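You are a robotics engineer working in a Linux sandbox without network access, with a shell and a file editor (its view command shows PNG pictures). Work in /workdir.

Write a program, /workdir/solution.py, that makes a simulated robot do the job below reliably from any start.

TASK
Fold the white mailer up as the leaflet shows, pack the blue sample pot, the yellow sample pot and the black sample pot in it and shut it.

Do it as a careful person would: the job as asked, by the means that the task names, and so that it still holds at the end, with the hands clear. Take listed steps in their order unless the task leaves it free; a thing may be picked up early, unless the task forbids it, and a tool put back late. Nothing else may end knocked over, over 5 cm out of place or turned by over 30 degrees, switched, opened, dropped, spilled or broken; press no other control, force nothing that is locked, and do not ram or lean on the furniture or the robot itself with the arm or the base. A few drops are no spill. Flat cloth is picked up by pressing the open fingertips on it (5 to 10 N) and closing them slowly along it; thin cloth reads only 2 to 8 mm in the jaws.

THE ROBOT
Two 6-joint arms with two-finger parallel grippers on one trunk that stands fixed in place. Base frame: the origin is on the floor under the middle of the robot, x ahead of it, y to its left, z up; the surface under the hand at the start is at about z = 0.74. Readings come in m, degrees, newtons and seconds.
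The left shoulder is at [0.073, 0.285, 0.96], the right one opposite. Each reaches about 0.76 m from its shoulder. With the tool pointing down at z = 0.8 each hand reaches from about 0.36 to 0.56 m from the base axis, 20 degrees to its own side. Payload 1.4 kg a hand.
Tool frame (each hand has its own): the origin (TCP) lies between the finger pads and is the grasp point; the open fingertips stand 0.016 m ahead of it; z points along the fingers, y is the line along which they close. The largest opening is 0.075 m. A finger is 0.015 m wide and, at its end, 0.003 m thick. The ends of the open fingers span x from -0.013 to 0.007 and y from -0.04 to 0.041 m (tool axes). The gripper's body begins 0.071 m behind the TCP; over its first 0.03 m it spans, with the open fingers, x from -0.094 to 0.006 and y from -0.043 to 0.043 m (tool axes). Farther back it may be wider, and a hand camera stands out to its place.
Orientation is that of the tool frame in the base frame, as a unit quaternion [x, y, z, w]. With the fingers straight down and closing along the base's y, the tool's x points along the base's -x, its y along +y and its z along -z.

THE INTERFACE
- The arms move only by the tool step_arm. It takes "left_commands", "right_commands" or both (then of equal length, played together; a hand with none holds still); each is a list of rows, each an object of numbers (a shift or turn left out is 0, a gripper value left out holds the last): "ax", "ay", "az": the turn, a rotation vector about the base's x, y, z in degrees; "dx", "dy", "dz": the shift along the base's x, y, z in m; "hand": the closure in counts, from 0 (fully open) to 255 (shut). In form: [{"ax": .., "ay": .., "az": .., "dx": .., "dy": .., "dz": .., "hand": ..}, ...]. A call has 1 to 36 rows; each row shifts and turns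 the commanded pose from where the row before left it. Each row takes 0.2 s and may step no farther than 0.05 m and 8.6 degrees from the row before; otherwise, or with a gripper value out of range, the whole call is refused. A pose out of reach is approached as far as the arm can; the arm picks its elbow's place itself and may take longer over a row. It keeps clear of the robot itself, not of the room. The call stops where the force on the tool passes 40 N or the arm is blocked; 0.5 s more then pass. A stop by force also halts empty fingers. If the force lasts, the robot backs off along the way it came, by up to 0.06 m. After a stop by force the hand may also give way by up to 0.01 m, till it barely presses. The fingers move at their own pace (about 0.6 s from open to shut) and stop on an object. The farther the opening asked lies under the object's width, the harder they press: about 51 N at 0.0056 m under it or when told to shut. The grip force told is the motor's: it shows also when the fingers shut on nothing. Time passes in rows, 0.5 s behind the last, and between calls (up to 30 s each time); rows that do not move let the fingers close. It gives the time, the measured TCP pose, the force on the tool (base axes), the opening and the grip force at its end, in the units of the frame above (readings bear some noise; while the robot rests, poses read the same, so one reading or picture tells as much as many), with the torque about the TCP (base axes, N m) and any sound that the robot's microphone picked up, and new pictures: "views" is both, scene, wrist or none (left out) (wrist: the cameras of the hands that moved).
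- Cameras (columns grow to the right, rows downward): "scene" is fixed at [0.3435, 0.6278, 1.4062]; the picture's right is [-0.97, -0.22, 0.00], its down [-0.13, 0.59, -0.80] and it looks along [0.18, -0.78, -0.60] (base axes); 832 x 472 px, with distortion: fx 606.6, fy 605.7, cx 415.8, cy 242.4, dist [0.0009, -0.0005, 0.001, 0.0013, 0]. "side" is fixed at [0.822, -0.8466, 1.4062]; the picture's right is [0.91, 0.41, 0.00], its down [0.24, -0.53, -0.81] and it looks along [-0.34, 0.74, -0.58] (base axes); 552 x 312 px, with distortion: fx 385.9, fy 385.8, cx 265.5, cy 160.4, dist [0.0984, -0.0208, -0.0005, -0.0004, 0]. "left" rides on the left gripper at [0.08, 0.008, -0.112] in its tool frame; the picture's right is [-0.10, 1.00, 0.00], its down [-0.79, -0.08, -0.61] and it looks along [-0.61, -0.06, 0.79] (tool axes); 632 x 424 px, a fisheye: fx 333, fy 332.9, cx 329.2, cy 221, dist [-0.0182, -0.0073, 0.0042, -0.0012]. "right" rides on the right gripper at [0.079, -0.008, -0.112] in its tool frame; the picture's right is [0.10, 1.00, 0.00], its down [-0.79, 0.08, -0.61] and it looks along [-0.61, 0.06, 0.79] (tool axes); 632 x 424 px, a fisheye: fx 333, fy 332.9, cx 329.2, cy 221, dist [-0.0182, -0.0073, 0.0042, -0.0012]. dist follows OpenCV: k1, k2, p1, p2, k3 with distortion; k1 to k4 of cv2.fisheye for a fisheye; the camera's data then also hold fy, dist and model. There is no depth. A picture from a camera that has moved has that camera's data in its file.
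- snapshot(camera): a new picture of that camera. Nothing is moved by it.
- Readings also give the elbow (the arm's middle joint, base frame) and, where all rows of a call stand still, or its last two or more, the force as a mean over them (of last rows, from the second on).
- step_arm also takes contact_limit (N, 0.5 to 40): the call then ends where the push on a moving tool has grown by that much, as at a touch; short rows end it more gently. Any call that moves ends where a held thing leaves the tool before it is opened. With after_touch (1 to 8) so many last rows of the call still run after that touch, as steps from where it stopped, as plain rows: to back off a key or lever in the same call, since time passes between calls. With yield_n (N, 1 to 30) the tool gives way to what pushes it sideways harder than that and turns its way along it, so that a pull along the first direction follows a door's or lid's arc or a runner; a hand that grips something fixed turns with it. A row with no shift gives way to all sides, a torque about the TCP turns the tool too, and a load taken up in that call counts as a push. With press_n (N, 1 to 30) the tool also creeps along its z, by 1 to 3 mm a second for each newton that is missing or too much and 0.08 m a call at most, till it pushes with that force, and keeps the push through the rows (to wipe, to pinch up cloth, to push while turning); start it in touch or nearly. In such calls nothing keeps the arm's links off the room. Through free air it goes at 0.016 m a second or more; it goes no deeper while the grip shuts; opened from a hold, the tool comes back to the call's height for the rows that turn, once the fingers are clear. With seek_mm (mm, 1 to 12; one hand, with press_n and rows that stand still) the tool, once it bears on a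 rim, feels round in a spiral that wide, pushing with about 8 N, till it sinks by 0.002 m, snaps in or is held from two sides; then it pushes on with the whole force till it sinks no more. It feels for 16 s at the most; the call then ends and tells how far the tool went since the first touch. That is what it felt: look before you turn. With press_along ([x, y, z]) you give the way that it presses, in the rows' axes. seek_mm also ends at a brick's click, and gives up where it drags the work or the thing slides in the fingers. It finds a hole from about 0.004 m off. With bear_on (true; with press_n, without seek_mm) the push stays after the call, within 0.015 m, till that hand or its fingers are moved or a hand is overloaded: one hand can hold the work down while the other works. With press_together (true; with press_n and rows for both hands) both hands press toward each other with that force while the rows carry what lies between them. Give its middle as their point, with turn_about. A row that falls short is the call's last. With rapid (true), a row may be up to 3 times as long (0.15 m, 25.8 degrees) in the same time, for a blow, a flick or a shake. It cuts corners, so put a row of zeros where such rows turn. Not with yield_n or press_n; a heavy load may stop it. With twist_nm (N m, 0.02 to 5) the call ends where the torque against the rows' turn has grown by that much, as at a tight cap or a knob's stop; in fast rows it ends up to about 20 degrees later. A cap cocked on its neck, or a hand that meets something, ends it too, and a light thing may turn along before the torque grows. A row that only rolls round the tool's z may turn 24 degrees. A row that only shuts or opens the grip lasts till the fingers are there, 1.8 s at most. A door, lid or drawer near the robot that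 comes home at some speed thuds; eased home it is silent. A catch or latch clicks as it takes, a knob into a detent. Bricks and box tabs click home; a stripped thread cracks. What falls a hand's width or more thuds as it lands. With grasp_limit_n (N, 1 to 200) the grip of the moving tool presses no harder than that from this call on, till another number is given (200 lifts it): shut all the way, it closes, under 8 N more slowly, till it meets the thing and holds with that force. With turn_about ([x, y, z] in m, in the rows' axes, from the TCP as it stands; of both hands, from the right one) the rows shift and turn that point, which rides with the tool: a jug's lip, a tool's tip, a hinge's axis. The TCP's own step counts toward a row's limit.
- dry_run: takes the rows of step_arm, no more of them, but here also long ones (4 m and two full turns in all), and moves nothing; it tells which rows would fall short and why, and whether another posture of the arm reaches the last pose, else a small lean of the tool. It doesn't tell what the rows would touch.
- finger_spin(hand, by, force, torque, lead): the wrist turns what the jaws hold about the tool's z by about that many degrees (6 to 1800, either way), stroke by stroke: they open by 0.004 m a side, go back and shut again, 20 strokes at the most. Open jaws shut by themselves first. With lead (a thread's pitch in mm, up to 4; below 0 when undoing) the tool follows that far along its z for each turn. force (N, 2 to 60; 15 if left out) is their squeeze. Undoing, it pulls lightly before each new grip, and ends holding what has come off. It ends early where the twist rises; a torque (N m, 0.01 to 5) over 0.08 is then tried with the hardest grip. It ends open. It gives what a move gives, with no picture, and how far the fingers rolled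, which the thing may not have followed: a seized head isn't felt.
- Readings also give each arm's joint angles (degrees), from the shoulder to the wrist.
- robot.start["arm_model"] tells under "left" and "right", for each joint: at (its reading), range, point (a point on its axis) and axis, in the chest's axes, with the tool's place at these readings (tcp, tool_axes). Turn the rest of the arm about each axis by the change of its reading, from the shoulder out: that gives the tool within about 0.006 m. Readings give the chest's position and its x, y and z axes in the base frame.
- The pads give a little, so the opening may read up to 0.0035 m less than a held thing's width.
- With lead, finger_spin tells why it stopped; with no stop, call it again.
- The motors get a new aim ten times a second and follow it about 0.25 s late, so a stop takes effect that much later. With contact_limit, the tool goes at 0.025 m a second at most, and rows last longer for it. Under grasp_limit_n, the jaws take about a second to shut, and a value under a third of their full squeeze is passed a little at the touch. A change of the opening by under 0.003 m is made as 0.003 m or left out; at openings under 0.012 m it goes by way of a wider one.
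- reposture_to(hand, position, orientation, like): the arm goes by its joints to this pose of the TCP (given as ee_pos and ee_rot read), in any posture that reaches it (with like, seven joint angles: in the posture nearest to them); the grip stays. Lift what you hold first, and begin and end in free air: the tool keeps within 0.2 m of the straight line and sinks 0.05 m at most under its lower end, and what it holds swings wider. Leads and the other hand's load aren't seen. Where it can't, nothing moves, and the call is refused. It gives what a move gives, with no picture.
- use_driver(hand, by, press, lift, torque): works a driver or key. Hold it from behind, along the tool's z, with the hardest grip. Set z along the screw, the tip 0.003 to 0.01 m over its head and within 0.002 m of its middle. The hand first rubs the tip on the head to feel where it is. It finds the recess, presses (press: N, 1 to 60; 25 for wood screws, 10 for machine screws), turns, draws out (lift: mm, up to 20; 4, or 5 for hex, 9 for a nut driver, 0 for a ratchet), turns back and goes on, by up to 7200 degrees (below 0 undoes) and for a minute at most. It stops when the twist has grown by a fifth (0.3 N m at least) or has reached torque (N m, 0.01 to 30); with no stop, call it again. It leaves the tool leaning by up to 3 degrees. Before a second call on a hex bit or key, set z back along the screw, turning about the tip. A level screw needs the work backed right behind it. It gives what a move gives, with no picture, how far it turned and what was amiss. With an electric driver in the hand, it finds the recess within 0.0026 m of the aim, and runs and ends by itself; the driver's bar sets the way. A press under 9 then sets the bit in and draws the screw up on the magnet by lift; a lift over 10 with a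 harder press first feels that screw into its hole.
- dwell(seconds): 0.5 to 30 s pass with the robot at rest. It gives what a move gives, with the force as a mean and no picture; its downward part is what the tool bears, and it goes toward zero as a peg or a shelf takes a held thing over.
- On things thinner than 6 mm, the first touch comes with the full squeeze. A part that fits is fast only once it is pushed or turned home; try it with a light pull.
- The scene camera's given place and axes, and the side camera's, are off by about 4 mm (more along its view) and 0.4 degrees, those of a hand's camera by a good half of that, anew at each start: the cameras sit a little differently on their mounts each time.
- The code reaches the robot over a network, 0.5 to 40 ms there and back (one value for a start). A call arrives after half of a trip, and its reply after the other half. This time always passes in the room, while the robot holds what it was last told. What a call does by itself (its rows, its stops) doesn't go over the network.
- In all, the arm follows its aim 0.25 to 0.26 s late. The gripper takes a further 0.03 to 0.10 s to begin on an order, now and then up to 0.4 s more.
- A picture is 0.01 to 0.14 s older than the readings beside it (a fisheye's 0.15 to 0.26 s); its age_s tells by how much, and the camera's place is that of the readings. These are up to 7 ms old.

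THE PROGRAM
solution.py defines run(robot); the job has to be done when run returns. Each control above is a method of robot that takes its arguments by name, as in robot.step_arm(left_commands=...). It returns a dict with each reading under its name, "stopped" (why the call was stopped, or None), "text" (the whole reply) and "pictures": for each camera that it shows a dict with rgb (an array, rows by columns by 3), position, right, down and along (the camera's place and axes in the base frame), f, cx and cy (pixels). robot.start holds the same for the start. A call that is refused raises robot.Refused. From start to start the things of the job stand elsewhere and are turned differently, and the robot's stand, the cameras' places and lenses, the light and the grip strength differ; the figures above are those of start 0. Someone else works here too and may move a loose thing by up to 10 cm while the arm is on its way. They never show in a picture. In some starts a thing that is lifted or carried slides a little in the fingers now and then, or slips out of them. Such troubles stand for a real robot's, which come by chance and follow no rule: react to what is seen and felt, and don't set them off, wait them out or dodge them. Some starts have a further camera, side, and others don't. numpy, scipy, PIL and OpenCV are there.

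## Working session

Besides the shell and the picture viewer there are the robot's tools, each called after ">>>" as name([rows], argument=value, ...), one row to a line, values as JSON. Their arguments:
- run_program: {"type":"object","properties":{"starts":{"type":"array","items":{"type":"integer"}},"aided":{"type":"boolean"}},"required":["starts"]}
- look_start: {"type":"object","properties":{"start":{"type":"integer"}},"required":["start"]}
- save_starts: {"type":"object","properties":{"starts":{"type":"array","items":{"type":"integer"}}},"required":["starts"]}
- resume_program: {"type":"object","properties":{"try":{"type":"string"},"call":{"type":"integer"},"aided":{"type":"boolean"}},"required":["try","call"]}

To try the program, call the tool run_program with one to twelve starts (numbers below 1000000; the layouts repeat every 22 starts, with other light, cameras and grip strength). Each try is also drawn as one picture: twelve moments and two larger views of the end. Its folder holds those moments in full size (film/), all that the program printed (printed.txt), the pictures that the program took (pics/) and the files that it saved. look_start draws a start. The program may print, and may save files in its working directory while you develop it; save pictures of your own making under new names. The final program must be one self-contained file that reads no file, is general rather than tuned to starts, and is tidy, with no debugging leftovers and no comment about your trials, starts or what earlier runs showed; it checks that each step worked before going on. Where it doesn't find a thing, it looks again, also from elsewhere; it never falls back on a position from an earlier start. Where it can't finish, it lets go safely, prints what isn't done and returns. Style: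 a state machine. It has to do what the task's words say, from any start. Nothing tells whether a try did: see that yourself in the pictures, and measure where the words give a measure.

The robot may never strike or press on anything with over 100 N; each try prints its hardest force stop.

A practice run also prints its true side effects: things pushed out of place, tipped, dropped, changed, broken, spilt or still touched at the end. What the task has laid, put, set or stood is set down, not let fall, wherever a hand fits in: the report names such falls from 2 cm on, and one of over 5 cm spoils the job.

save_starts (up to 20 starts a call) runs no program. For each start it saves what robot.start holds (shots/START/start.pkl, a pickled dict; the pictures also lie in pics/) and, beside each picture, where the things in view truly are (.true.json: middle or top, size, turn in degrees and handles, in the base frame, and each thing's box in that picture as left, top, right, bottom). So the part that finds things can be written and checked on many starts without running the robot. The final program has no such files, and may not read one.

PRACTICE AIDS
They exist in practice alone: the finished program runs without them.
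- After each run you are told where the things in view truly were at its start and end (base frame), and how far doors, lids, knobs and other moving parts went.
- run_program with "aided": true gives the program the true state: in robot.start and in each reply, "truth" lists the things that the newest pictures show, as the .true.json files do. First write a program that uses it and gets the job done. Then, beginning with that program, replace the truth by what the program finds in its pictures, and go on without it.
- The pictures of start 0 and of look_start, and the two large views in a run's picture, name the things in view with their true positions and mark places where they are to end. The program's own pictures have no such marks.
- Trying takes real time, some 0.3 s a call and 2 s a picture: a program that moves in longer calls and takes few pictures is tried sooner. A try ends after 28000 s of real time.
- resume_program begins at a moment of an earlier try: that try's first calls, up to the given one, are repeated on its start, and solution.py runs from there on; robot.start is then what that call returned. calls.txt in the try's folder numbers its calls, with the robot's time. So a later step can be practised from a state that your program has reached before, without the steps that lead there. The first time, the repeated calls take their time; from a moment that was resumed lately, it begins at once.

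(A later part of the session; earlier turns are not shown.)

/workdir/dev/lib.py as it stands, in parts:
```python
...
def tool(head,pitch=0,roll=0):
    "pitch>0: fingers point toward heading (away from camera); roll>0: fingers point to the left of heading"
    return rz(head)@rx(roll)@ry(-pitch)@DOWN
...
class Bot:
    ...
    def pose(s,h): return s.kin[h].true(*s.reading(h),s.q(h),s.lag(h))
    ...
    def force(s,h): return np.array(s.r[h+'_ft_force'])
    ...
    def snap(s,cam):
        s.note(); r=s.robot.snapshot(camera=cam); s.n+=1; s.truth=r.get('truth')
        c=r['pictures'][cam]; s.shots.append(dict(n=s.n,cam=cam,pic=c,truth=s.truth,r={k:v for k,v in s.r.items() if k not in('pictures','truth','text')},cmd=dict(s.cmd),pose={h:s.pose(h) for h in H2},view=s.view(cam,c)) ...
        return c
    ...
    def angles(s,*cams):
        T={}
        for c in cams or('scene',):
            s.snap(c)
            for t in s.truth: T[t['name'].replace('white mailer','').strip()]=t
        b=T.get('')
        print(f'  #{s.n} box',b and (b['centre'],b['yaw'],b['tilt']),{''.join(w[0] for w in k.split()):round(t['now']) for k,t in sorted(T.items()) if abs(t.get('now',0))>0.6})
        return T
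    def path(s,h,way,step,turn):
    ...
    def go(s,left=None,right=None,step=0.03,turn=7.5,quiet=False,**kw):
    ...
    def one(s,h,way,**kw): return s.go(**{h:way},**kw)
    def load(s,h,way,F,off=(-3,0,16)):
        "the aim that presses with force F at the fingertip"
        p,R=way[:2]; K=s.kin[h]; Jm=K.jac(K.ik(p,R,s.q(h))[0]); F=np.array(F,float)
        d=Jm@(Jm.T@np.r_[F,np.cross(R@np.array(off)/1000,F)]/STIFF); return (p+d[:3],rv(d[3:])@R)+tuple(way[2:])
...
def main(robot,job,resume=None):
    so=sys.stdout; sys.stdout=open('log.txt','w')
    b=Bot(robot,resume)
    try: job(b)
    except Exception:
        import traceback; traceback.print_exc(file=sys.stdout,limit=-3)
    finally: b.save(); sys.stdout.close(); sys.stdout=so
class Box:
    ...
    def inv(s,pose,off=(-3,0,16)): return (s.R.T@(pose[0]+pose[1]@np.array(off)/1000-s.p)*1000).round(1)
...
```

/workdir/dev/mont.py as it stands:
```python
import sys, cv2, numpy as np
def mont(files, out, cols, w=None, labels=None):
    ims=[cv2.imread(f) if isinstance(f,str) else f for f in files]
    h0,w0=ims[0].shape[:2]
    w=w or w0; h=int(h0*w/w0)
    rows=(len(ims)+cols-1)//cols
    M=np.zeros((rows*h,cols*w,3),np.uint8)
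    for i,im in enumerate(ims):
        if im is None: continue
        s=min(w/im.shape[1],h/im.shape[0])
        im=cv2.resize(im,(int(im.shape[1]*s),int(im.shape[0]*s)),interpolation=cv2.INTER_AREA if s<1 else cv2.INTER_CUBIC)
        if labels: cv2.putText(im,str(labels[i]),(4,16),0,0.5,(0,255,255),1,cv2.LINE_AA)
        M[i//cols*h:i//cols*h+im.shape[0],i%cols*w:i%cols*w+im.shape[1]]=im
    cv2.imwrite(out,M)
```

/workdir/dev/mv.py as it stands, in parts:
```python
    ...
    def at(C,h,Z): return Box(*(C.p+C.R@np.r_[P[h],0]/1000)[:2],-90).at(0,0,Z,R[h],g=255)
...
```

>>> resume_program(try="023_start4", call=75, aided=true)

```text
start 4: the program ran to its end; ended at 140 s after 42 calls; force stops 0; side effects: sample box is still touched; sample box front is still touched; sample box back is still touched; picture: runs/027_start4/film.png
truly, at the start (base frame, m): white mailer middle [0.427, -0.021, 0.741], turned -105.0 degrees; blue sample pot middle [0.575, 0.373, 0.752], turned 164.0 degrees; white mailer inside top [0.431, -0.022, 0.743], turned -105.0 degrees; yellow sample pot middle [0.455, -0.353, 0.752], turned 140.0 degrees; black sample pot middle [0.515, -0.263, 0.752], turned 137.0 degrees; white mailer right inner wall middle [0.377, -0.209, 0.741], turned to 0.0 degrees (shut 90.0, open 0.0); white mailer right wall top middle [0.386, -0.176, 0.741], turned to 0.0 degrees (shut 90.0, open 0.0); white mailer left front ear middle [0.369, 0.116, 0.741], turned to -0.0 degrees (shut 90.0, open 0.0); white mailer right outer wall middle [0.395, -0.142, 0.741], turned to 0.0 degrees (shut 90.0, open 0.0); white mailer right front ear middle [0.308, -0.111, 0.741], turned to -0.0 degrees (shut 90.0, open 0.0); white mailer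 front wall middle [0.338, 0.003, 0.741], turned to 0.0 degrees (shut 90.0, open 0.0); white mailer right back ear middle [0.486, -0.158, 0.741], turned to 0.0 degrees (shut 90.0, open 0.0); white mailer left outer wall middle [0.459, 0.1, 0.741], turned to 0.0 degrees (shut 90.0, open 0.0); white mailer left wall top middle [0.468, 0.133, 0.741], turned to 0.0 degrees (shut 90.0, open 0.0); white mailer left inner wall middle [0.477, 0.166, 0.741], turned to 0.0 degrees (shut 90.0, open 0.0); white mailer back wall middle [0.517, -0.045, 0.741], turned to -0.0 degrees (shut 90.0, open 0.0)
truly, at the end (base frame, m): white mailer middle [0.432, -0.001, 0.741], turned -94.0 degrees; blue sample pot middle [0.575, 0.373, 0.752], turned 164.0 degrees; white mailer inside top [0.436, -0.001, 0.743], turned -94.0 degrees; yellow sample pot middle [0.455, -0.353, 0.752], turned 140.0 degrees; black sample pot middle [0.515, -0.263, 0.752], turned 137.0 degrees; white mailer back wall middle [0.525, -0.007, 0.741], turned to -0.0 degrees (shut 90.0, open 0.0); white mailer front wall middle [0.34, 0.005, 0.742], turned to 1.1 degrees (shut 90.0, open 0.0); white mailer left front ear middle [0.348, 0.122, 0.742], turned to 0.0 degrees (shut 90.0, open 0.0); white mailer right back ear middle [0.516, -0.124, 0.742], turned to 0.0 degrees (shut 90.0, open 0.0); white mailer left outer wall middle [0.44, 0.124, 0.742], turned to 0.1 degrees (shut 90.0, open 0.0); white mailer right outer wall middle [0.424, -0.126, 0.742], turned to 0.0 degrees (shut 90.0, open 0.0); white mailer lid middle [0.616, -0.013, 0.741], turned to 0.0 degrees (shut 90.0, open 0.0); white mailer left wall top middle [0.443, 0.159, 0.742], turned to 0.1 degrees (shut 90.0, open 0.0); white mailer left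 back ear middle [0.531, 0.11, 0.742], turned to 0.0 degrees (shut 90.0, open 0.0); white mailer right wall top middle [0.422, -0.161, 0.742], turned to 0.2 degrees (shut 90.0, open 0.0); white mailer right lid wing middle [0.61, -0.118, 0.742], turned to 0.1 degrees (shut 90.0, open 0.0)
truly, parts that move: white mailer right inner wall turns from 90 (shut) to 0 (open) degrees: 0 at the start, 0 to 0 on the way, -0 at the end; white mailer right wall top turns from 90 (shut) to 0 (open) degrees: 0 at the start, 0 to 0.2 on the way, 0.2 at the end; white mailer left front ear turns from 90 (shut) to 0 (open) degrees: -0 at the start, -0 to -0 on the way, 0 at the end; white mailer right outer wall turns from 90 (shut) to 0 (open) degrees: 0 at the start, 0 to 0 on the way, 0 at the end; white mailer right front ear turns from 90 (shut) to 0 (open) degrees: -0 at the start, -0 to -0 on the way, 0 at the end; white mailer front wall turns from 90 (shut) to 0 (open) degrees: 0 at the start, 0 to 2.2 on the way, 1.1 at the end; white mailer right back ear turns from 90 (shut) to 0 (open) degrees: 0 at the start, 0 to 0 on the way, 0 at the end; white mailer left outer wall turns from 90 (shut) to 0 (open) degrees: 0 at the start, 0 to 0.1 on the way, 0.1 at the end
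```

```bash
cd /workdir; python3 dev/v.py -c 4 -w 380
```

```text
/workdir/runs/027_start4
#77 l (1 120 4) e=(12 -2 15) F=(-0 0 6) w=0.0 r (2 -120 4) e=(9 6 12) F=(-4 -3 7) w=0.0
#78 l (-11 126 5) e=(30 -11 14) F=(4 -1 3) w=0.0 r (7 -116 2) e=(-14 -13 12) F=(-5 -5 8) w=0.0
{'left': array([-0.0148,  0.0161, -0.    ]), 'right': array([0.0284, 0.0131, 0.    ])}
#79 l (-31 138 4) e=(29 -11 14) F=(2 -3 4) w=0.0 r (25 -99 2) e=(-19 -16 11) F=(-4 -4 7) w=0.0
{'left': array([ 0.0011, -0.0007, -0.    ]), 'right': array([0.006 , 0.0017, 0.    ])}
#80 l (-32 139 4) e=(27 -10 14) F=(1 -2 6) w=0.0 r (30 -97 2) e=(-20 -17 11) F=(-5 -4 7) w=0.0
#81 l (-32 135 65) e=(-0 -2 -5) F=(1 -1 -3) w=0.0 r (28 -96 65) e=(-2 -2 -4) F=(-1 -0 -1) w=0.0
box [ 0.432 -0.001  0.74 ] -3.9
PLACED 83
#85 r (55 -12 2) e=(38 32 64) F=(-5 -3 18) w=74.7
--- 0 6 3
box [ 0.432 -0.001  0.74 ] -3.9
-132.9 -0.2
[-124.6   51.    -0.1] [-0.9 -0.7  2.6]
   0 [-122.7   50.9    0.4] [ 0.2 -1.5 -0.9] [0.2]
   2 [-122.7   51.1    0.3] [-2.   0.  -0.3] [0.2]
   4 [-122.7   51.2    0.4] [-2.1  0.5 -1. ] [0.2]
   7 [-122.7   51.4    1.6] [-0.7  0.9 -1.2] [0.8]
  #99 box ([0.432, -0.001, 0.741], -94.0, 0) {'fw': 1}
--- 0 6 3
box [ 0.432 -0.001  0.74 ] -3.9
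-133.9 -0.3
[-127.4   49.1   -0.4] [-3.9  1.1  2.6]
   0 [-122.6   51.7    0.1] [-2.5  2.1 -0.4] [1.3]
   2 [-122.4   51.9    0.4] [-0.1 -2.1 -2.3] [1.3]
   4 [-122.5   52.1    0.3] [-1.6 -0.2 -0.6] [1.3]
   7 [-122.1   52.1    1.6] [-1.4  0.2 -2.6] [2.2]
  #113 box ([0.432, -0.001, 0.741], -94.0, 0) {'fw': 1}
--- 0 0 5
box [ 0.432 -0.001  0.74 ] -3.9
-132.4 1.9
#117 l (-87 50 2) e=(-22 2 -1) F=(-2 -0 1) w=75.1 left hand out of reach, approached as far as the arm can: row 3 (row 3: the arm would meet the other arm; short by 0.006 m and 1.0 degrees)
['left hand out of reach, approached as far as the arm can: row 3 (row 3: the arm would meet the other arm; short by 0.006 m and 1.0 degrees)']
Traceback (most recent call last):
  File "solution.py", line 16, in job
    b.one(h,[ld(-126,z,0,-2),ld(-124,z,F*.7,-2)],step=0.008,quiet=True); print(B.inv(b.pose(h),o),b.force(h))
    ~~~~~^^^^^^^^^^^^^^^^^^^^^^^^^^^^^^^^^^^^^^^^^^^^^^^^^^^^^^^^^^^^^^
  File "/workdir/dev/lib.py", line 151, in one
    def one(s,h,way,**kw): return s.go(**{h:way},**kw)
                                  ~~~~^^^^^^^^^^^^^^^^
  File "/workdir/dev/lib.py", line 147, in go
    if 'out of reach' in s.r['text']: print(extra); raise Halt('reach')
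                                                    ^^^^^^^^^^^^^^^^^^^
lib.Halt: reach
```

```bash
cd /workdir; cat > solution.py <<'E'
import sys; sys.path.insert(0,'/workdir/dev')
from lib import *
from mv import *
def run(robot): main(robot,job,resume=('027_start4',83))
def job(b):
    B=b.v['B']
    h='left'; y=60; H=tool(90,20); 
    b.go(right=[B.at(75,-10,90,H,g=0),B.at(75,-10,14,H)],left=[B.at(-135,y,90,tool(-90,0,6),g=0)],quiet=True)
    b.go(right=[B.at(75,-10,4,H),b.load('right',B.at(75,-10,4,H),[0,0,-13])],step=.005)
    pitch,roll,F=0,6,3
    L=tool(-90,pitch,roll); o=(-3,37.5*np.sign(L[0,1]*-1),16)
    b.one(h,[B.at(-133,y,50,L,o,g=0),B.at(-133,y,14,L,o),B.at(-133,y,-5,L,o)+(.005,)],quiet=True); x,_,z=B.inv(b.pose(h),o); print(x,z)
    ld=lambda X,Z,fx,fz: b.load(h,B.at(X,y,Z,L,o),B.R@[fx,0,fz],o)
    b.one(h,[ld(-126,z,0,-2),ld(-124,z,F*.7,-2)],step=0.008,quiet=True); print(B.inv(b.pose(h),o),b.force(h))
    for dz in(4,7,9,11,14,18,24,30,38,46):
        b.one(h,[ld(-61.5-np.sqrt(63**2-(dz-4)**2),z+dz,F*.7,0)],quiet=True); b.snap(h); print('  ',dz,B.inv(b.pose(h),o),b.force(h),[t['now'] for t in b.truth if 'front wall' in t['name']])
    def arc(t,r=42): 
        t=np.radians(t); return B.at(-61.5-r*np.cos(t)-2*np.sin(t),y,z+r*np.sin(t)-3*np.cos(t),L,o)
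    for top in(60,90,120):
        b.one(h,[arc(t) for t in range(60,top+1,10)],quiet=True); b.angles('side')
        b.one(h,[arc(t) for t in range(top,39,-10)]+[B.at(-135,y,40,L,o)],quiet=True); b.angles('side')
E
python3 dev/fake.py 4
```

```text
calls 119 ok
```

>>> resume_program(try="027_start4", call=83, aided=true)

```text
start 4: the program ran to its end; ended at 132 s after 25 calls; force stops 0; side effects: sample box is still touched; sample box back is still touched; picture: runs/028_start4/film.png
truly, at the start (base frame, m): white mailer middle [0.427, -0.021, 0.741], turned -105.0 degrees; blue sample pot middle [0.575, 0.373, 0.752], turned 164.0 degrees; white mailer inside top [0.431, -0.022, 0.743], turned -105.0 degrees; yellow sample pot middle [0.455, -0.353, 0.752], turned 140.0 degrees; black sample pot middle [0.515, -0.263, 0.752], turned 137.0 degrees; white mailer right inner wall middle [0.377, -0.209, 0.741], turned to 0.0 degrees (shut 90.0, open 0.0); white mailer right wall top middle [0.386, -0.176, 0.741], turned to 0.0 degrees (shut 90.0, open 0.0); white mailer left front ear middle [0.369, 0.116, 0.741], turned to -0.0 degrees (shut 90.0, open 0.0); white mailer right outer wall middle [0.395, -0.142, 0.741], turned to 0.0 degrees (shut 90.0, open 0.0); white mailer right front ear middle [0.308, -0.111, 0.741], turned to -0.0 degrees (shut 90.0, open 0.0); white mailer front wall middle [0.338, 0.003, 0.741], turned to 0.0 degrees (shut 90.0, open 0.0); white mailer right back ear middle [0.486, -0.158, 0.741], turned to 0.0 degrees (shut 90.0, open 0.0); white mailer left outer wall middle [0.459, 0.1, 0.741], turned to 0.0 degrees (shut 90.0, open 0.0); white mailer left wall top middle [0.468, 0.133, 0.741],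 turned to 0.0 degrees (shut 90.0, open 0.0); white mailer left inner wall middle [0.477, 0.166, 0.741], turned to 0.0 degrees (shut 90.0, open 0.0); white mailer back wall middle [0.517, -0.045, 0.741], turned to -0.0 degrees (shut 90.0, open 0.0)
truly, at the end (base frame, m): white mailer middle [0.432, -0.001, 0.741], turned -94.0 degrees; blue sample pot middle [0.575, 0.373, 0.752], turned 164.0 degrees; white mailer inside top [0.436, -0.001, 0.743], turned -94.0 degrees; yellow sample pot middle [0.455, -0.353, 0.752], turned 140.0 degrees; black sample pot middle [0.515, -0.263, 0.752], turned 137.0 degrees; white mailer back wall middle [0.525, -0.007, 0.741], turned to -0.0 degrees (shut 90.0, open 0.0); white mailer front wall middle [0.339, 0.005, 0.742], turned to 1.2 degrees (shut 90.0, open 0.0); white mailer left front ear middle [0.348, 0.122, 0.742], turned to 0.0 degrees (shut 90.0, open 0.0); white mailer right back ear middle [0.516, -0.124, 0.742], turned to 0.1 degrees (shut 90.0, open 0.0); white mailer left outer wall middle [0.44, 0.124, 0.742], turned to 0.3 degrees (shut 90.0, open 0.0); white mailer lid middle [0.616, -0.013, 0.741], turned to 0.0 degrees (shut 90.0, open 0.0); white mailer right outer wall middle [0.424, -0.126, 0.742], turned to 0.0 degrees (shut 90.0, open 0.0); white mailer left wall top middle [0.442, 0.158, 0.742], turned to 0.1 degrees (shut 90.0, open 0.0); white mailer right lid wing middle [0.61, -0.118, 0.742], turned to 0.1 degrees (shut 90.0, open 0.0); white mailer left back ear middle [0.531, 0.11, 0.742], turned to 0.0 degrees (shut 90.0, open 0.0); white mailer right wall top middle [0.422, -0.161, 0.742], turned to 0.2 degrees (shut 90.0, open 0.0)
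truly, parts that move: white mailer right inner wall turns from 90 (shut) to 0 (open) degrees: 0 at the start, 0 to 0 on the way, -0 at the end; white mailer right wall top turns from 90 (shut) to 0 (open) degrees: 0 at the start, 0 to 0.2 on the way, 0.2 at the end; white mailer left front ear turns from 90 (shut) to 0 (open) degrees: -0 at the start, -0 to -0 on the way, 0 at the end; white mailer right outer wall turns from 90 (shut) to 0 (open) degrees: 0 at the start, 0 to 0 on the way, 0 at the end; white mailer right front ear turns from 90 (shut) to 0 (open) degrees: -0 at the start, -0 to -0 on the way, 0 at the end; white mailer front wall turns from 90 (shut) to 0 (open) degrees: 0 at the start, 0 to 1.2 on the way, 1.2 at the end; white mailer right back ear turns from 90 (shut) to 0 (open) degrees: 0 at the start, 0 to 0.1 on the way, 0.1 at the end; white mailer left outer wall turns from 90 (shut) to 0 (open) degrees: 0 at the start, 0 to 0.4 on the way, 0.3 at the end
```

```bash
cd /workdir; python3 dev/v.py -c 4 -w 380
```

```text
/workdir/runs/028_start4
#85 r (75 -11 1) e=(31 23 57) F=(-4 -2 15) w=74.7
-132.3 -0.3
[-126.2   55.8   -0.1] [ 1.  -2.9 -0.4]
   4 [-122.9   55.7    1. ] [-0.8 -2.3  0.6] [0.2]
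   7 [-123.    56.2    1.9] [-0.7 -0.8 -2.1] [0.9]
   9 [-122.4   56.1    4.8] [-1.2 -1.2 -1.6] [1.2]
   11 [-116.8   55.     8. ] [-0.2 -0.6 -0.7] [1.2]
   14 [-115.6   53.3   11.1] [ 0.4 -0.5 -0.8] [1.2]
   18 [-112.    51.9   15.2] [ 0.4 -0.3 -0.5] [1.2]
   24 [-110.8   50.1   21.8] [-0.1 -0.1 -1.3] [1.2]
   30 [-108.2   50.2   27.1] [-1.  -0.2 -1.4] [1.2]
   38 [-103.6   51.1   34.6] [-1.   1.6 -1. ] [1.2]
   46 [-97.6  52.8  42.7] [-2.6  2.8 -0.8] [1.2]
#108 l (-59 53 48) e=(-12 -6 10) F=(-0 -0 0) w=75.1 left hand out of reach, approached as far as the arm can: row 1 (row 1: the arm would meet the other arm; short by 0.015 m and 3.0 degrees)
['left hand out of reach, approached as far as the arm can: row 1 (row 1: the arm would meet the other arm; short by 0.015 m and 3.0 degrees)']
Traceback (most recent call last):
  File "solution.py", line 20, in job
    b.one(h,[arc(t) for t in range(60,top+1,10)],quiet=True); b.angles('side')
    ~~~~~^^^^^^^^^^^^^^^^^^^^^^^^^^^^^^^^^^^^^^^^^^^^^^^^^^^
  File "/workdir/dev/lib.py", line 151, in one
    def one(s,h,way,**kw): return s.go(**{h:way},**kw)
                                  ~~~~^^^^^^^^^^^^^^^^
  File "/workdir/dev/lib.py", line 147, in go
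    if 'out of reach' in s.r['text']: print(extra); raise Halt('reach')
                                                    ^^^^^^^^^^^^^^^^^^^
lib.Halt: reach
```

```bash
cd /workdir; cat > solution.py <<'E'
import sys; sys.path.insert(0,'/workdir/dev')
from lib import *
from mv import *
def run(robot): main(robot,job,resume=('027_start4',83))
def job(b):
    B=b.v['B']
    h='left'; y=60; H=tool(90,25); 
    b.go(right=[B.at(95,-10,90,H,g=0),B.at(95,-10,14,H)],left=[B.at(-135,y,90,tool(-90,0,6),g=0)],quiet=True)
    b.go(right=[B.at(95,-10,4,H),b.load('right',B.at(95,-10,4,H),[0,0,-16])],step=.005)
    for pitch,roll,F in((0,6,5),(0,-4,5)):
        L=tool(-90,pitch,roll); w=75 if roll>0 else 75; o=(-3,w/2*np.sign(L[0,1]*-1),16)
        if roll<0: L=tool(-90,0,1)
        b.one(h,[B.at(-133,y,50,L,o,g=0),B.at(-133,y,14,L,o),B.at(-133,y,-5,L,o)+(.005,)],quiet=True); x,y1,z=B.inv(b.pose(h),o); print(x,z)
        ld=lambda X,Z,fx,fz: b.load(h,B.at(X,y1,Z,L,o),B.R@[fx,0,fz],o)
        b.one(h,[ld(-126,z,0,-3),ld(-123,z,F,-3)],step=0.008,quiet=True); print(B.inv(b.pose(h),o),b.force(h))
        for dz in(0,3,5,7,9,11,14,18,24,30):
            b.one(h,[ld(-60-np.sqrt(63**2-(dz-4)**2),z+dz,F,0)],quiet=True); b.snap(h); a=[t['now'] for t in b.truth if 'front wall' in t['name']]; print('  ',dz,B.inv(b.pose(h),o),b.force(h),a)
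            if B.inv(b.pose(h),o)[2]>8 and a[0]<3: break
        else: break
        b.one(h,[B.at(-140,y,22,L,o),B.at(-140,y,50,L,o)],quiet=True); b.angles(h)
E
python3 dev/fake.py 4 | tail -1
```

```text
calls 115 ok
```

>>> resume_program(try="027_start4", call=83, aided=true)

```text
start 4: the program ran to its end; ended at 143 s after 40 calls; force stops 0; side effects: sample box is still touched; sample box lid is still touched; picture: runs/029_start4/film.png
truly, at the start (base frame, m): white mailer middle [0.427, -0.021, 0.741], turned -105.0 degrees; blue sample pot middle [0.575, 0.373, 0.752], turned 164.0 degrees; white mailer inside top [0.431, -0.022, 0.743], turned -105.0 degrees; yellow sample pot middle [0.455, -0.353, 0.752], turned 140.0 degrees; black sample pot middle [0.515, -0.263, 0.752], turned 137.0 degrees; white mailer right inner wall middle [0.377, -0.209, 0.741], turned to 0.0 degrees (shut 90.0, open 0.0); white mailer right wall top middle [0.386, -0.176, 0.741], turned to 0.0 degrees (shut 90.0, open 0.0); white mailer left front ear middle [0.369, 0.116, 0.741], turned to -0.0 degrees (shut 90.0, open 0.0); white mailer right outer wall middle [0.395, -0.142, 0.741], turned to 0.0 degrees (shut 90.0, open 0.0); white mailer right front ear middle [0.308, -0.111, 0.741], turned to -0.0 degrees (shut 90.0, open 0.0); white mailer front wall middle [0.338, 0.003, 0.741], turned to 0.0 degrees (shut 90.0, open 0.0); white mailer right back ear middle [0.486, -0.158, 0.741], turned to 0.0 degrees (shut 90.0, open 0.0); white mailer left outer wall middle [0.459, 0.1, 0.741], turned to 0.0 degrees (shut 90.0, open 0.0); white mailer left wall top middle [0.468, 0.133, 0.741], turned to 0.0 degrees (shut 90.0, open 0.0);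 white mailer left inner wall middle [0.477, 0.166, 0.741], turned to 0.0 degrees (shut 90.0, open 0.0); white mailer back wall middle [0.517, -0.045, 0.741], turned to -0.0 degrees (shut 90.0, open 0.0)
truly, at the end (base frame, m): white mailer middle [0.433, 0.0, 0.742], turned -94.0 degrees; blue sample pot middle [0.575, 0.373, 0.752], turned 164.0 degrees; white mailer inside top [0.437, 0.0, 0.743], turned -94.0 degrees; yellow sample pot middle [0.455, -0.353, 0.752], turned 140.0 degrees; black sample pot middle [0.515, -0.263, 0.752], turned 137.0 degrees; white mailer back wall middle [0.526, -0.007, 0.741], turned to -0.0 degrees (shut 90.0, open 0.0); white mailer left front ear middle [0.35, 0.124, 0.742], turned to 0.0 degrees (shut 90.0, open 0.0); white mailer front wall middle [0.341, 0.007, 0.742], turned to 1.2 degrees (shut 90.0, open 0.0); white mailer lid middle [0.617, -0.014, 0.741], turned to 0.1 degrees (shut 90.0, open 0.0); white mailer right back ear middle [0.516, -0.124, 0.742], turned to 0.1 degrees (shut 90.0, open 0.0); white mailer right lid wing middle [0.611, -0.119, 0.742], turned to 0.2 degrees (shut 90.0, open 0.0); white mailer left outer wall middle [0.442, 0.124, 0.742], turned to 0.2 degrees (shut 90.0, open 0.0); white mailer right outer wall middle [0.424, -0.125, 0.742], turned to 0.2 degrees (shut 90.0, open 0.0); white mailer left back ear middle [0.533, 0.11, 0.742], turned to 0.1 degrees (shut 90.0, open 0.0); white mailer left wall top middle [0.445, 0.159, 0.742], turned to 0.1 degrees (shut 90.0, open 0.0); white mailer left lid wing middle [0.626, 0.092, 0.742], turned to 0.1 degrees (shut 90.0, open 0.0)
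truly, parts that move: white mailer right inner wall turns from 90 (shut) to 0 (open) degrees: 0 at the start, 0 to 0 on the way, -0 at the end; white mailer right wall top turns from 90 (shut) to 0 (open) degrees: 0 at the start, 0 to 0.2 on the way, 0.2 at the end; white mailer left front ear turns from 90 (shut) to 0 (open) degrees: -0 at the start, -0 to -0 on the way, 0 at the end; white mailer right outer wall turns from 90 (shut) to 0 (open) degrees: 0 at the start, 0 to 0.3 on the way, 0.2 at the end; white mailer right front ear turns from 90 (shut) to 0 (open) degrees: -0 at the start, -0 to -0 on the way, 0 at the end; white mailer front wall turns from 90 (shut) to 0 (open) degrees: 0 at the start, 0 to 2.2 on the way, 1.2 at the end; white mailer right back ear turns from 90 (shut) to 0 (open) degrees: 0 at the start, 0 to 0.1 on the way, 0.1 at the end; white mailer left outer wall turns from 90 (shut) to 0 (open) degrees: 0 at the start, 0 to 0.2 on the way, 0.2 at the end
```

```bash
cd /workdir; python3 dev/v.py -c 4 -w 380
```

```text
/workdir/runs/029_start4
#85 r (95 -11 1) e=(42 32 77) F=(-0 -0 21) w=74.7
-132.3 -0.5
[-122.    54.3   -0.5] [-5.1  1.4  1. ]
   0 [-121.5   54.8   -0.1] [-4.  -2.5 -2.5] [-0.0]
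   3 [-121.5   54.9    0.7] [-1.  -4.4 -2.7] [-0.0]
   5 [-121.8   55.1    0.5] [-5.4 -0.3 -1.4] [-0.0]
   7 [-121.7   55.1    0.7] [-5.   0.3 -1.6] [-0.0]
   9 [-121.7   55.1    2. ] [-4.7 -0.2 -2.1] [0.3]
   11 [-121.6   55.1    4.3] [-4.7 -0.2 -1.5] [0.7]
   14 [-121.4   55.1    7.3] [-4.7  1.  -1.6] [1.3]
   18 [-121.2   55.2   11.4] [-5.7  1.7 -1.3] [2.2]
  #105 box ([0.433, -0.001, 0.741], -94.0, 0) {'fw': 1}
-130.8 0.5
[-121.5   52.6   -0.2] [-7.5  4.2  6. ]
   0 [-121.    52.7    1.3] [-1.1 -2.4 -1.5] [1.3]
   3 [-121.1   53.1    1.4] [-4.5  0.6 -0.6] [1.3]
   5 [-120.9   53.6    1.4] [-4.7  0.  -1.4] [1.3]
   7 [-121.    53.7    2.4] [-3.5 -0.1 -1.5] [1.3]
   9 [-120.6   53.8    3.9] [ 0.1 -2.4 -2.2] [1.3]
   11 [-120.5   54.     5.9] [-4.2  0.  -1.6] [1.3]
   14 [-120.7   54.1    8.4] [-4.2  0.5 -1.7] [1.3]
  #123 box ([0.433, 0.0, 0.742], -94.0, 0) {'fw': 1}
```

```bash
cd /workdir; ls; ls dev; wc -l dev/*.py; cat dev/lib.py
```

```text
dev
pics
runs
shots
solution.py
start0
__pycache__
avg_004_start2.npy
avg_004_start2.png
avg_004_start24.npy
avg_004_start24.png
box.py
cal.py
cal2.py
cal3.py
cal4.py
dry.py
fake.py
fit.py
geo.py
leaf.png
lib.py
lib_old.py
m1.png
m2.png
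mont.py
mv.py
plan.py
plot.py
reach.py
rect.png
shape.py
stiff.py
t.py
v.py
   24 dev/box.py
   35 dev/cal.py
   41 dev/cal2.py
   47 dev/cal3.py
   25 dev/cal4.py
   17 dev/dry.py
   34 dev/fake.py
   46 dev/fit.py
   44 dev/geo.py
  177 dev/lib.py
  137 dev/lib_old.py
   14 dev/mont.py
   40 dev/mv.py
   38 dev/plan.py
   19 dev/plot.py
   13 dev/reach.py
   44 dev/shape.py
   16 dev/stiff.py
    3 dev/t.py
   23 dev/v.py
  837 total
import numpy as np, pickle, os, cv2
from scipy.spatial.transform import Rotation as Rot, Slerp
np.set_printoptions(precision=4,suppress=True,linewidth=200)
def rv(v): return Rot.from_rotvec(v).as_matrix()
def rx(d): return rv([np.radians(d),0,0])
def ry(d): return rv([0,np.radians(d),0])
def rz(d): return rv([0,0,np.radians(d)])
def logR(R): return Rot.from_matrix(R).as_rotvec()
DOWN=np.diag([-1.,1,-1])
def tool(head,pitch=0,roll=0):
    "pitch>0: fingers point toward heading (away from camera); roll>0: fingers point to the left of heading"
    return rz(head)@rx(roll)@ry(-pitch)@DOWN
def project(c,P):
    P=np.asarray(P,float)-c['position']
    x,y,z=P@c['right'],P@c['down'],P@c['along']
    d=c['dist']
    if c['model']=='fisheye':
        r=np.hypot(x,y)+1e-12; th=np.arctan2(r,z); t=th*(1+d[0]*th**2+d[1]*th**4+d[2]*th**6+d[3]*th**8)
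        a,b=x/r*t,y/r*t
    else:
        x,y=x/z,y/z; r2=x*x+y*y; k=1+d[0]*r2+d[1]*r2**2+d[4]*r2**3
        a=x*k+2*d[2]*x*y+d[3]*(r2+2*x*x); b=y*k+d[2]*(r2+2*y*y)+2*d[3]*x*y
    return np.stack([c['f']*a+c['cx'],c['fy']*b+c['cy']],-1)
J=[0,1,3,4,5,6]
class Kin:
    def __init__(s,start,side):
        m=start['arm_model'][side]; c=np.array(start['chest position'])
        s.at=np.radians(np.array(m['at'])[J]); s.rng=np.radians(np.array(m['range'])[J])
        s.pt=np.array(m['point'])[J]+c; s.ax=np.array(m['axis'])[J]; s.ax/=np.linalg.norm(s.ax,axis=1)[:,None]
        s.p=np.array(m['tcp'])+c; s.R=Rot.from_matrix(np.array(m['tool_axes']).T).as_matrix()
    def fk(s,q,full=False):
        R=np.eye(3);t=np.zeros(3);P=[];A=[]
        for i in range(6):
            P.append(R@s.pt[i]+t);A.append(R@s.ax[i])
            Q=rv(s.ax[i]*(q[i]-s.at[i])); t=t+R@(s.pt[i]-Q@s.pt[i]); R=R@Q
        if full: return R@s.p+t,R@s.R,np.array(P),np.array(A)
        return R@s.p+t,R@s.R
    def ik(s,p,R,q=None):
        q=s.at.copy() if q is None else q.copy()
        for it in range(60):
            p0,R0,P,A=s.fk(q,True); e=np.r_[p-p0,0.2*logR(R@R0.T)]
            if np.linalg.norm(e)<1e-5: break
            Jm=np.vstack([np.cross(A,p0-P).T,0.2*A.T])
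            dq=np.linalg.solve(Jm.T@Jm+1e-4*np.eye(6),Jm.T@e); dq*=min(1,0.4/np.abs(dq).max())
            q=np.clip(q+dq,s.rng[:,0],s.rng[:,1])
        return q,np.linalg.norm(e),np.degrees(np.minimum(q-s.rng[:,0],s.rng[:,1]-q)).min()
class Arm(Kin):
    "kinematics plus a linear model of true pose minus read pose"
    SIG=np.r_[[.025]*6,[.008]*3,[.015]*3,[.001]*3,[.003]*3,[.003]*3,[.25]*6,[.001]*12,[.0025]*3,[.004]*3]
    def __init__(s,start,side):
        Kin.__init__(s,start,side); s.x=np.zeros(len(s.SIG)); s.C=np.diag(s.SIG**2)
    def feats(s,q,lag=np.zeros(6),cam=False):
        p,R,P,A=s.fk(q,True); Jm=np.vstack([np.cross(A,p-P).T,A.T]); I=np.eye(3)
        com=[(P[1]+P[2])/2,(P[2]+P[3])/2,P[4],p+R@[-.03,0,-.1]]
        tau=np.array([A[j]@sum(np.cross(c-P[j],[0,0,-9.8*m]) for c,m,f in zip(com,(1.4,1,.8,.8),(1,2,3,5)) if j<=f) for j in range(6)])
        sh=lambda Q:np.vstack([Q,0*Q]); tw=lambda c,Q:np.vstack([np.cross(Q.T,p-c).T,Q])
        L=[I]
        for j in range(4): L.append(L[-1]@rv(s.ax[j]*(q[j]-s.at[j])))
        return np.hstack([Jm,sh(I),tw(P[0],I),(Jm*tau)[:,1:4]*[1,1,3],(Jm*tau)[:,3:],(Jm*np.tanh(tau/.05))[:,3:],Jm*lag]+[sh(Q) for Q in L[1:]]+[sh(R)*cam,tw(p+R@[.08,0,-.112],R)*cam])
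    def jac(s,q):
        p,R,P,A=s.fk(q,True); return np.vstack([np.cross(A,p-P).T,A.T])
    def true(s,p,R,q,lag=np.zeros(6)):
        e=s.feats(q,lag)@s.x; return p+e[:3],rv(e[3:])@R
    def read(s,p,R,q):
        p1,R1=p,R
        for it in range(2):
            q=s.ik(p1,R1,q)[0]; e=s.feats(q)@s.x; p1,R1=p-e[:3],rv(-e[3:])@R
        return p1,R1,q
    def learn(s,q,lag,e):
        H=s.feats(q,lag,True); N=np.diag([.0008]*3+[.002]*3)**2; S=H@s.C@H.T+N; y=e-H@s.x
        G=s.C@H.T@np.linalg.inv(S); s.x=s.x+G@y; s.C=s.C-G@H@s.C; return y
STIFF=np.array([75,75,75,11,11,10.])
class Halt(Exception): pass
H2=('left','right')
class Bot:
    "aim: wanted true pose; cmd: commanded pose in the readings' frame"
    def __init__(s,robot,resume=None):
        s.robot=robot; s.r=robot.start; s.n=0; s.hist={}; s.shots=[]; s.rec=[]; s.truth=s.r.get('truth')
        if resume:
            st=pickle.load(open(f'/workdir/runs/{resume[0]}/state.pkl','rb'))
            s.hist={k:v for k,v in st.items() if k<=resume[1]}; s.n=resume[1]
            s.cmd,s.kin,s.v=pickle.loads(s.hist[s.n])
            if 'left_ee_pos' not in s.r: s.r=s.v['r']
        else:
            s.kin={h:Arm(s.r,h) for h in H2}
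            s.cmd={h:s.reading(h) for h in H2}; s.v={}
    def reading(s,h): return np.array(s.r[h+'_ee_pos']),Rot.from_quat(s.r[h+'_ee_rot']).as_matrix()
    def err(s,h):
        p,R=s.reading(h); return np.r_[s.cmd[h][0]-p,logR(s.cmd[h][1]@R.T)]
    def lag(s,h):
        Jm=s.kin[h].jac(s.q(h)); return np.clip(np.linalg.solve(Jm.T@Jm+1e-4*np.eye(6),Jm.T@s.err(h)),-.012,.012)
    def pose(s,h): return s.kin[h].true(*s.reading(h),s.q(h),s.lag(h))
    def aim(s,h): return s.kin[h].true(*s.cmd[h],s.kin[h].ik(*s.cmd[h],s.q(h))[0])
    def q(s,h): return np.radians(np.array(s.r[h+'_joint angles'])[J])
    def force(s,h): return np.array(s.r[h+'_ft_force'])
    def note(s):
        s.v['r']={k:v for k,v in s.r.items() if k not in('pictures','truth')}
        s.hist[s.n]=pickle.dumps((s.cmd,s.kin,s.v))
    def save(s):
        s.note(); pickle.dump(s.hist,open('state.pkl','wb')); pickle.dump(s.shots,open('shots.pkl','wb')); pickle.dump(s.rec,open('rec.pkl','wb'))
    def snap(s,cam):
        s.note(); r=s.robot.snapshot(camera=cam); s.n+=1; s.truth=r.get('truth')
        c=r['pictures'][cam]; s.shots.append(dict(n=s.n,cam=cam,pic=c,truth=s.truth,r={k:v for k,v in s.r.items() if k not in('pictures','truth','text')},cmd=dict(s.cmd),pose={h:s.pose(h) for h in H2},view=s.view(cam,c)))
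        return c
    def view(s,cam,c):
        "camera pose after calibration"
        p=np.array(c['position'],float); R=Rot.from_matrix(np.array([c['right'],c['down'],c['along']]).T).as_matrix()
        if cam not in H2: return p,R
        e=s.kin[cam].feats(s.q(cam),s.lag(cam),True)@s.kin[cam].x; t=s.reading(cam)[0]; Q=rv(e[3:]); return t+e[:3]+Q@(p-t),Q@R
    def angles(s,*cams):
        T={}
        for c in cams or('scene',):
            s.snap(c)
            for t in s.truth: T[t['name'].replace('white mailer','').strip()]=t
        b=T.get('')
        print(f'  #{s.n} box',b and (b['centre'],b['yaw'],b['tilt']),{''.join(w[0] for w in k.split()):round(t['now']) for k,t in sorted(T.items()) if abs(t.get('now',0))>0.6})
        return T
    def path(s,h,way,step,turn):
        p,R=s.aim(h); out=[]; q=s.q(h)
        for w in way:
            p1=p if w[0] is None else np.array(w[0],float); R1=R if len(w)<2 or w[1] is None else w[1]
            d=logR(R1@R.T); n=max(1,int(np.ceil(max(np.linalg.norm(p1-p)/(w[3] if len(w)>3 else step),np.degrees(np.linalg.norm(d))/turn)-1e-3)))
            for i in range(1,n+1):
                a,B,q=s.kin[h].read(p+(p1-p)*i/n,rv(d*i/n)@R,q); out.append((a,B,w[2] if len(w)>2 else None))
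            p,R=p1,R1
        return out
    def go(s,left=None,right=None,step=0.03,turn=7.5,quiet=False,**kw):
        P={h:s.path(h,w,step,turn) for h,w in(('left',left),('right',right)) if w}
        n=max(map(len,P.values()))
        for h in P: P[h]+=[P[h][-1]]*(n-len(P[h]))
        for a in range(0,n,36):
            s.note(); args={}; c0=dict(s.cmd)
            for h in P:
                rows=[];p,R=s.cmd[h]
                for p1,R1,g in P[h][a:a+36]:
                    d=p1-p; w=np.degrees(logR(R1@R.T)); row=dict(zip(('dx','dy','dz','ax','ay','az'),map(float,np.r_[d,w])))
                    if g is not None: row['hand']=int(g)
                    rows.append(row); p,R=p1,R1
                args[h+'_commands']=rows; s.cmd[h]=(p,R)
            s.r=s.robot.step_arm(**args,**kw); s.n+=1
            extra=[l for l in s.r['text'].split('\n') if l and not l.startswith(('stops so far','time_s','left_','right_','chest','left joints','right joints'))]
            if s.r['stopped']: s.cmd={h:s.reading(h) for h in H2}
            s.rec.append(dict(n=s.n,hands=list(P),cmd=dict(s.cmd),r={k:v for k,v in s.r.items() if k not in('pictures','truth','text')}))
            if not quiet or extra:
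                B=s.v.get('B'); f=lambda v:'('+' '.join(f'{x:.0f}' for x in v)+')'
                print(f'#{s.n}',*[f'{h[0]} {f(B.inv(s.pose(h)))} e={f(-B.R.T@s.err(h)[:3]*1000)} F={f(B.R.T@s.force(h))} w={s.r[h+"_gripper_width"]*1000:.1f}' for h in P],*[e[:160] for e in extra])
            if 'out of reach' in s.r['text']: print(extra); raise Halt('reach')
            if s.r['stopped']: break
        return s.r['stopped']
    def rel(s,h,d,g=None,**kw): return s.go(**{h:[(s.aim(h)[0]+d,None,g)]},**kw)
    def one(s,h,way,**kw): return s.go(**{h:way},**kw)
    def load(s,h,way,F,off=(-3,0,16)):
        "the aim that presses with force F at the fingertip"
        p,R=way[:2]; K=s.kin[h]; Jm=K.jac(K.ik(p,R,s.q(h))[0]); F=np.array(F,float)
        d=Jm@(Jm.T@np.r_[F,np.cross(R@np.array(off)/1000,F)]/STIFF); return (p+d[:3],rv(d[3:])@R)+tuple(way[2:])
import sys
def main(robot,job,resume=None):
    so=sys.stdout; sys.stdout=open('log.txt','w')
    b=Bot(robot,resume)
    try: job(b)
    except Exception:
        import traceback; traceback.print_exc(file=sys.stdout,limit=-3)
    finally: b.save(); sys.stdout.close(); sys.stdout=so
class Box:
    "X to the lid, Y left, mm"
    def __init__(s,x,y,yaw): s.p=np.array([x,y,.74]); s.R=rz(yaw+90)
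    def at(s,X,Y,Z,R,off=(-3,0,16),g=None):
        R=s.R@R; return (s.p+s.R@np.array([X,Y,Z])/1000-R@np.array(off)/1000,R,g)
    def inv(s,pose,off=(-3,0,16)): return (s.R.T@(pose[0]+pose[1]@np.array(off)/1000-s.p)*1000).round(1)
def true_box(T):
    T={t['name'].replace('white mailer','').strip():t for t in T}; m=T['']; c=np.array(m['centre'][:2]); num=den=0
    piv={'back wall':(61.5,0),'front wall':(-61.5,0),'left outer wall':(0,93.2),'right outer wall':(0,-93.2)}
    a0=np.radians(m['yaw']+90); z=0
    for k,v in piv.items():
        if k in T: d=np.array(T[k]['pivot'][:2])-c; z+=complex(*d)*np.conj(complex(*v))
    a=a0+0.5*np.angle(z*np.exp(-1j*a0)) if z else a0
    return Box(c[0],c[1],np.degrees(a)-90)
```

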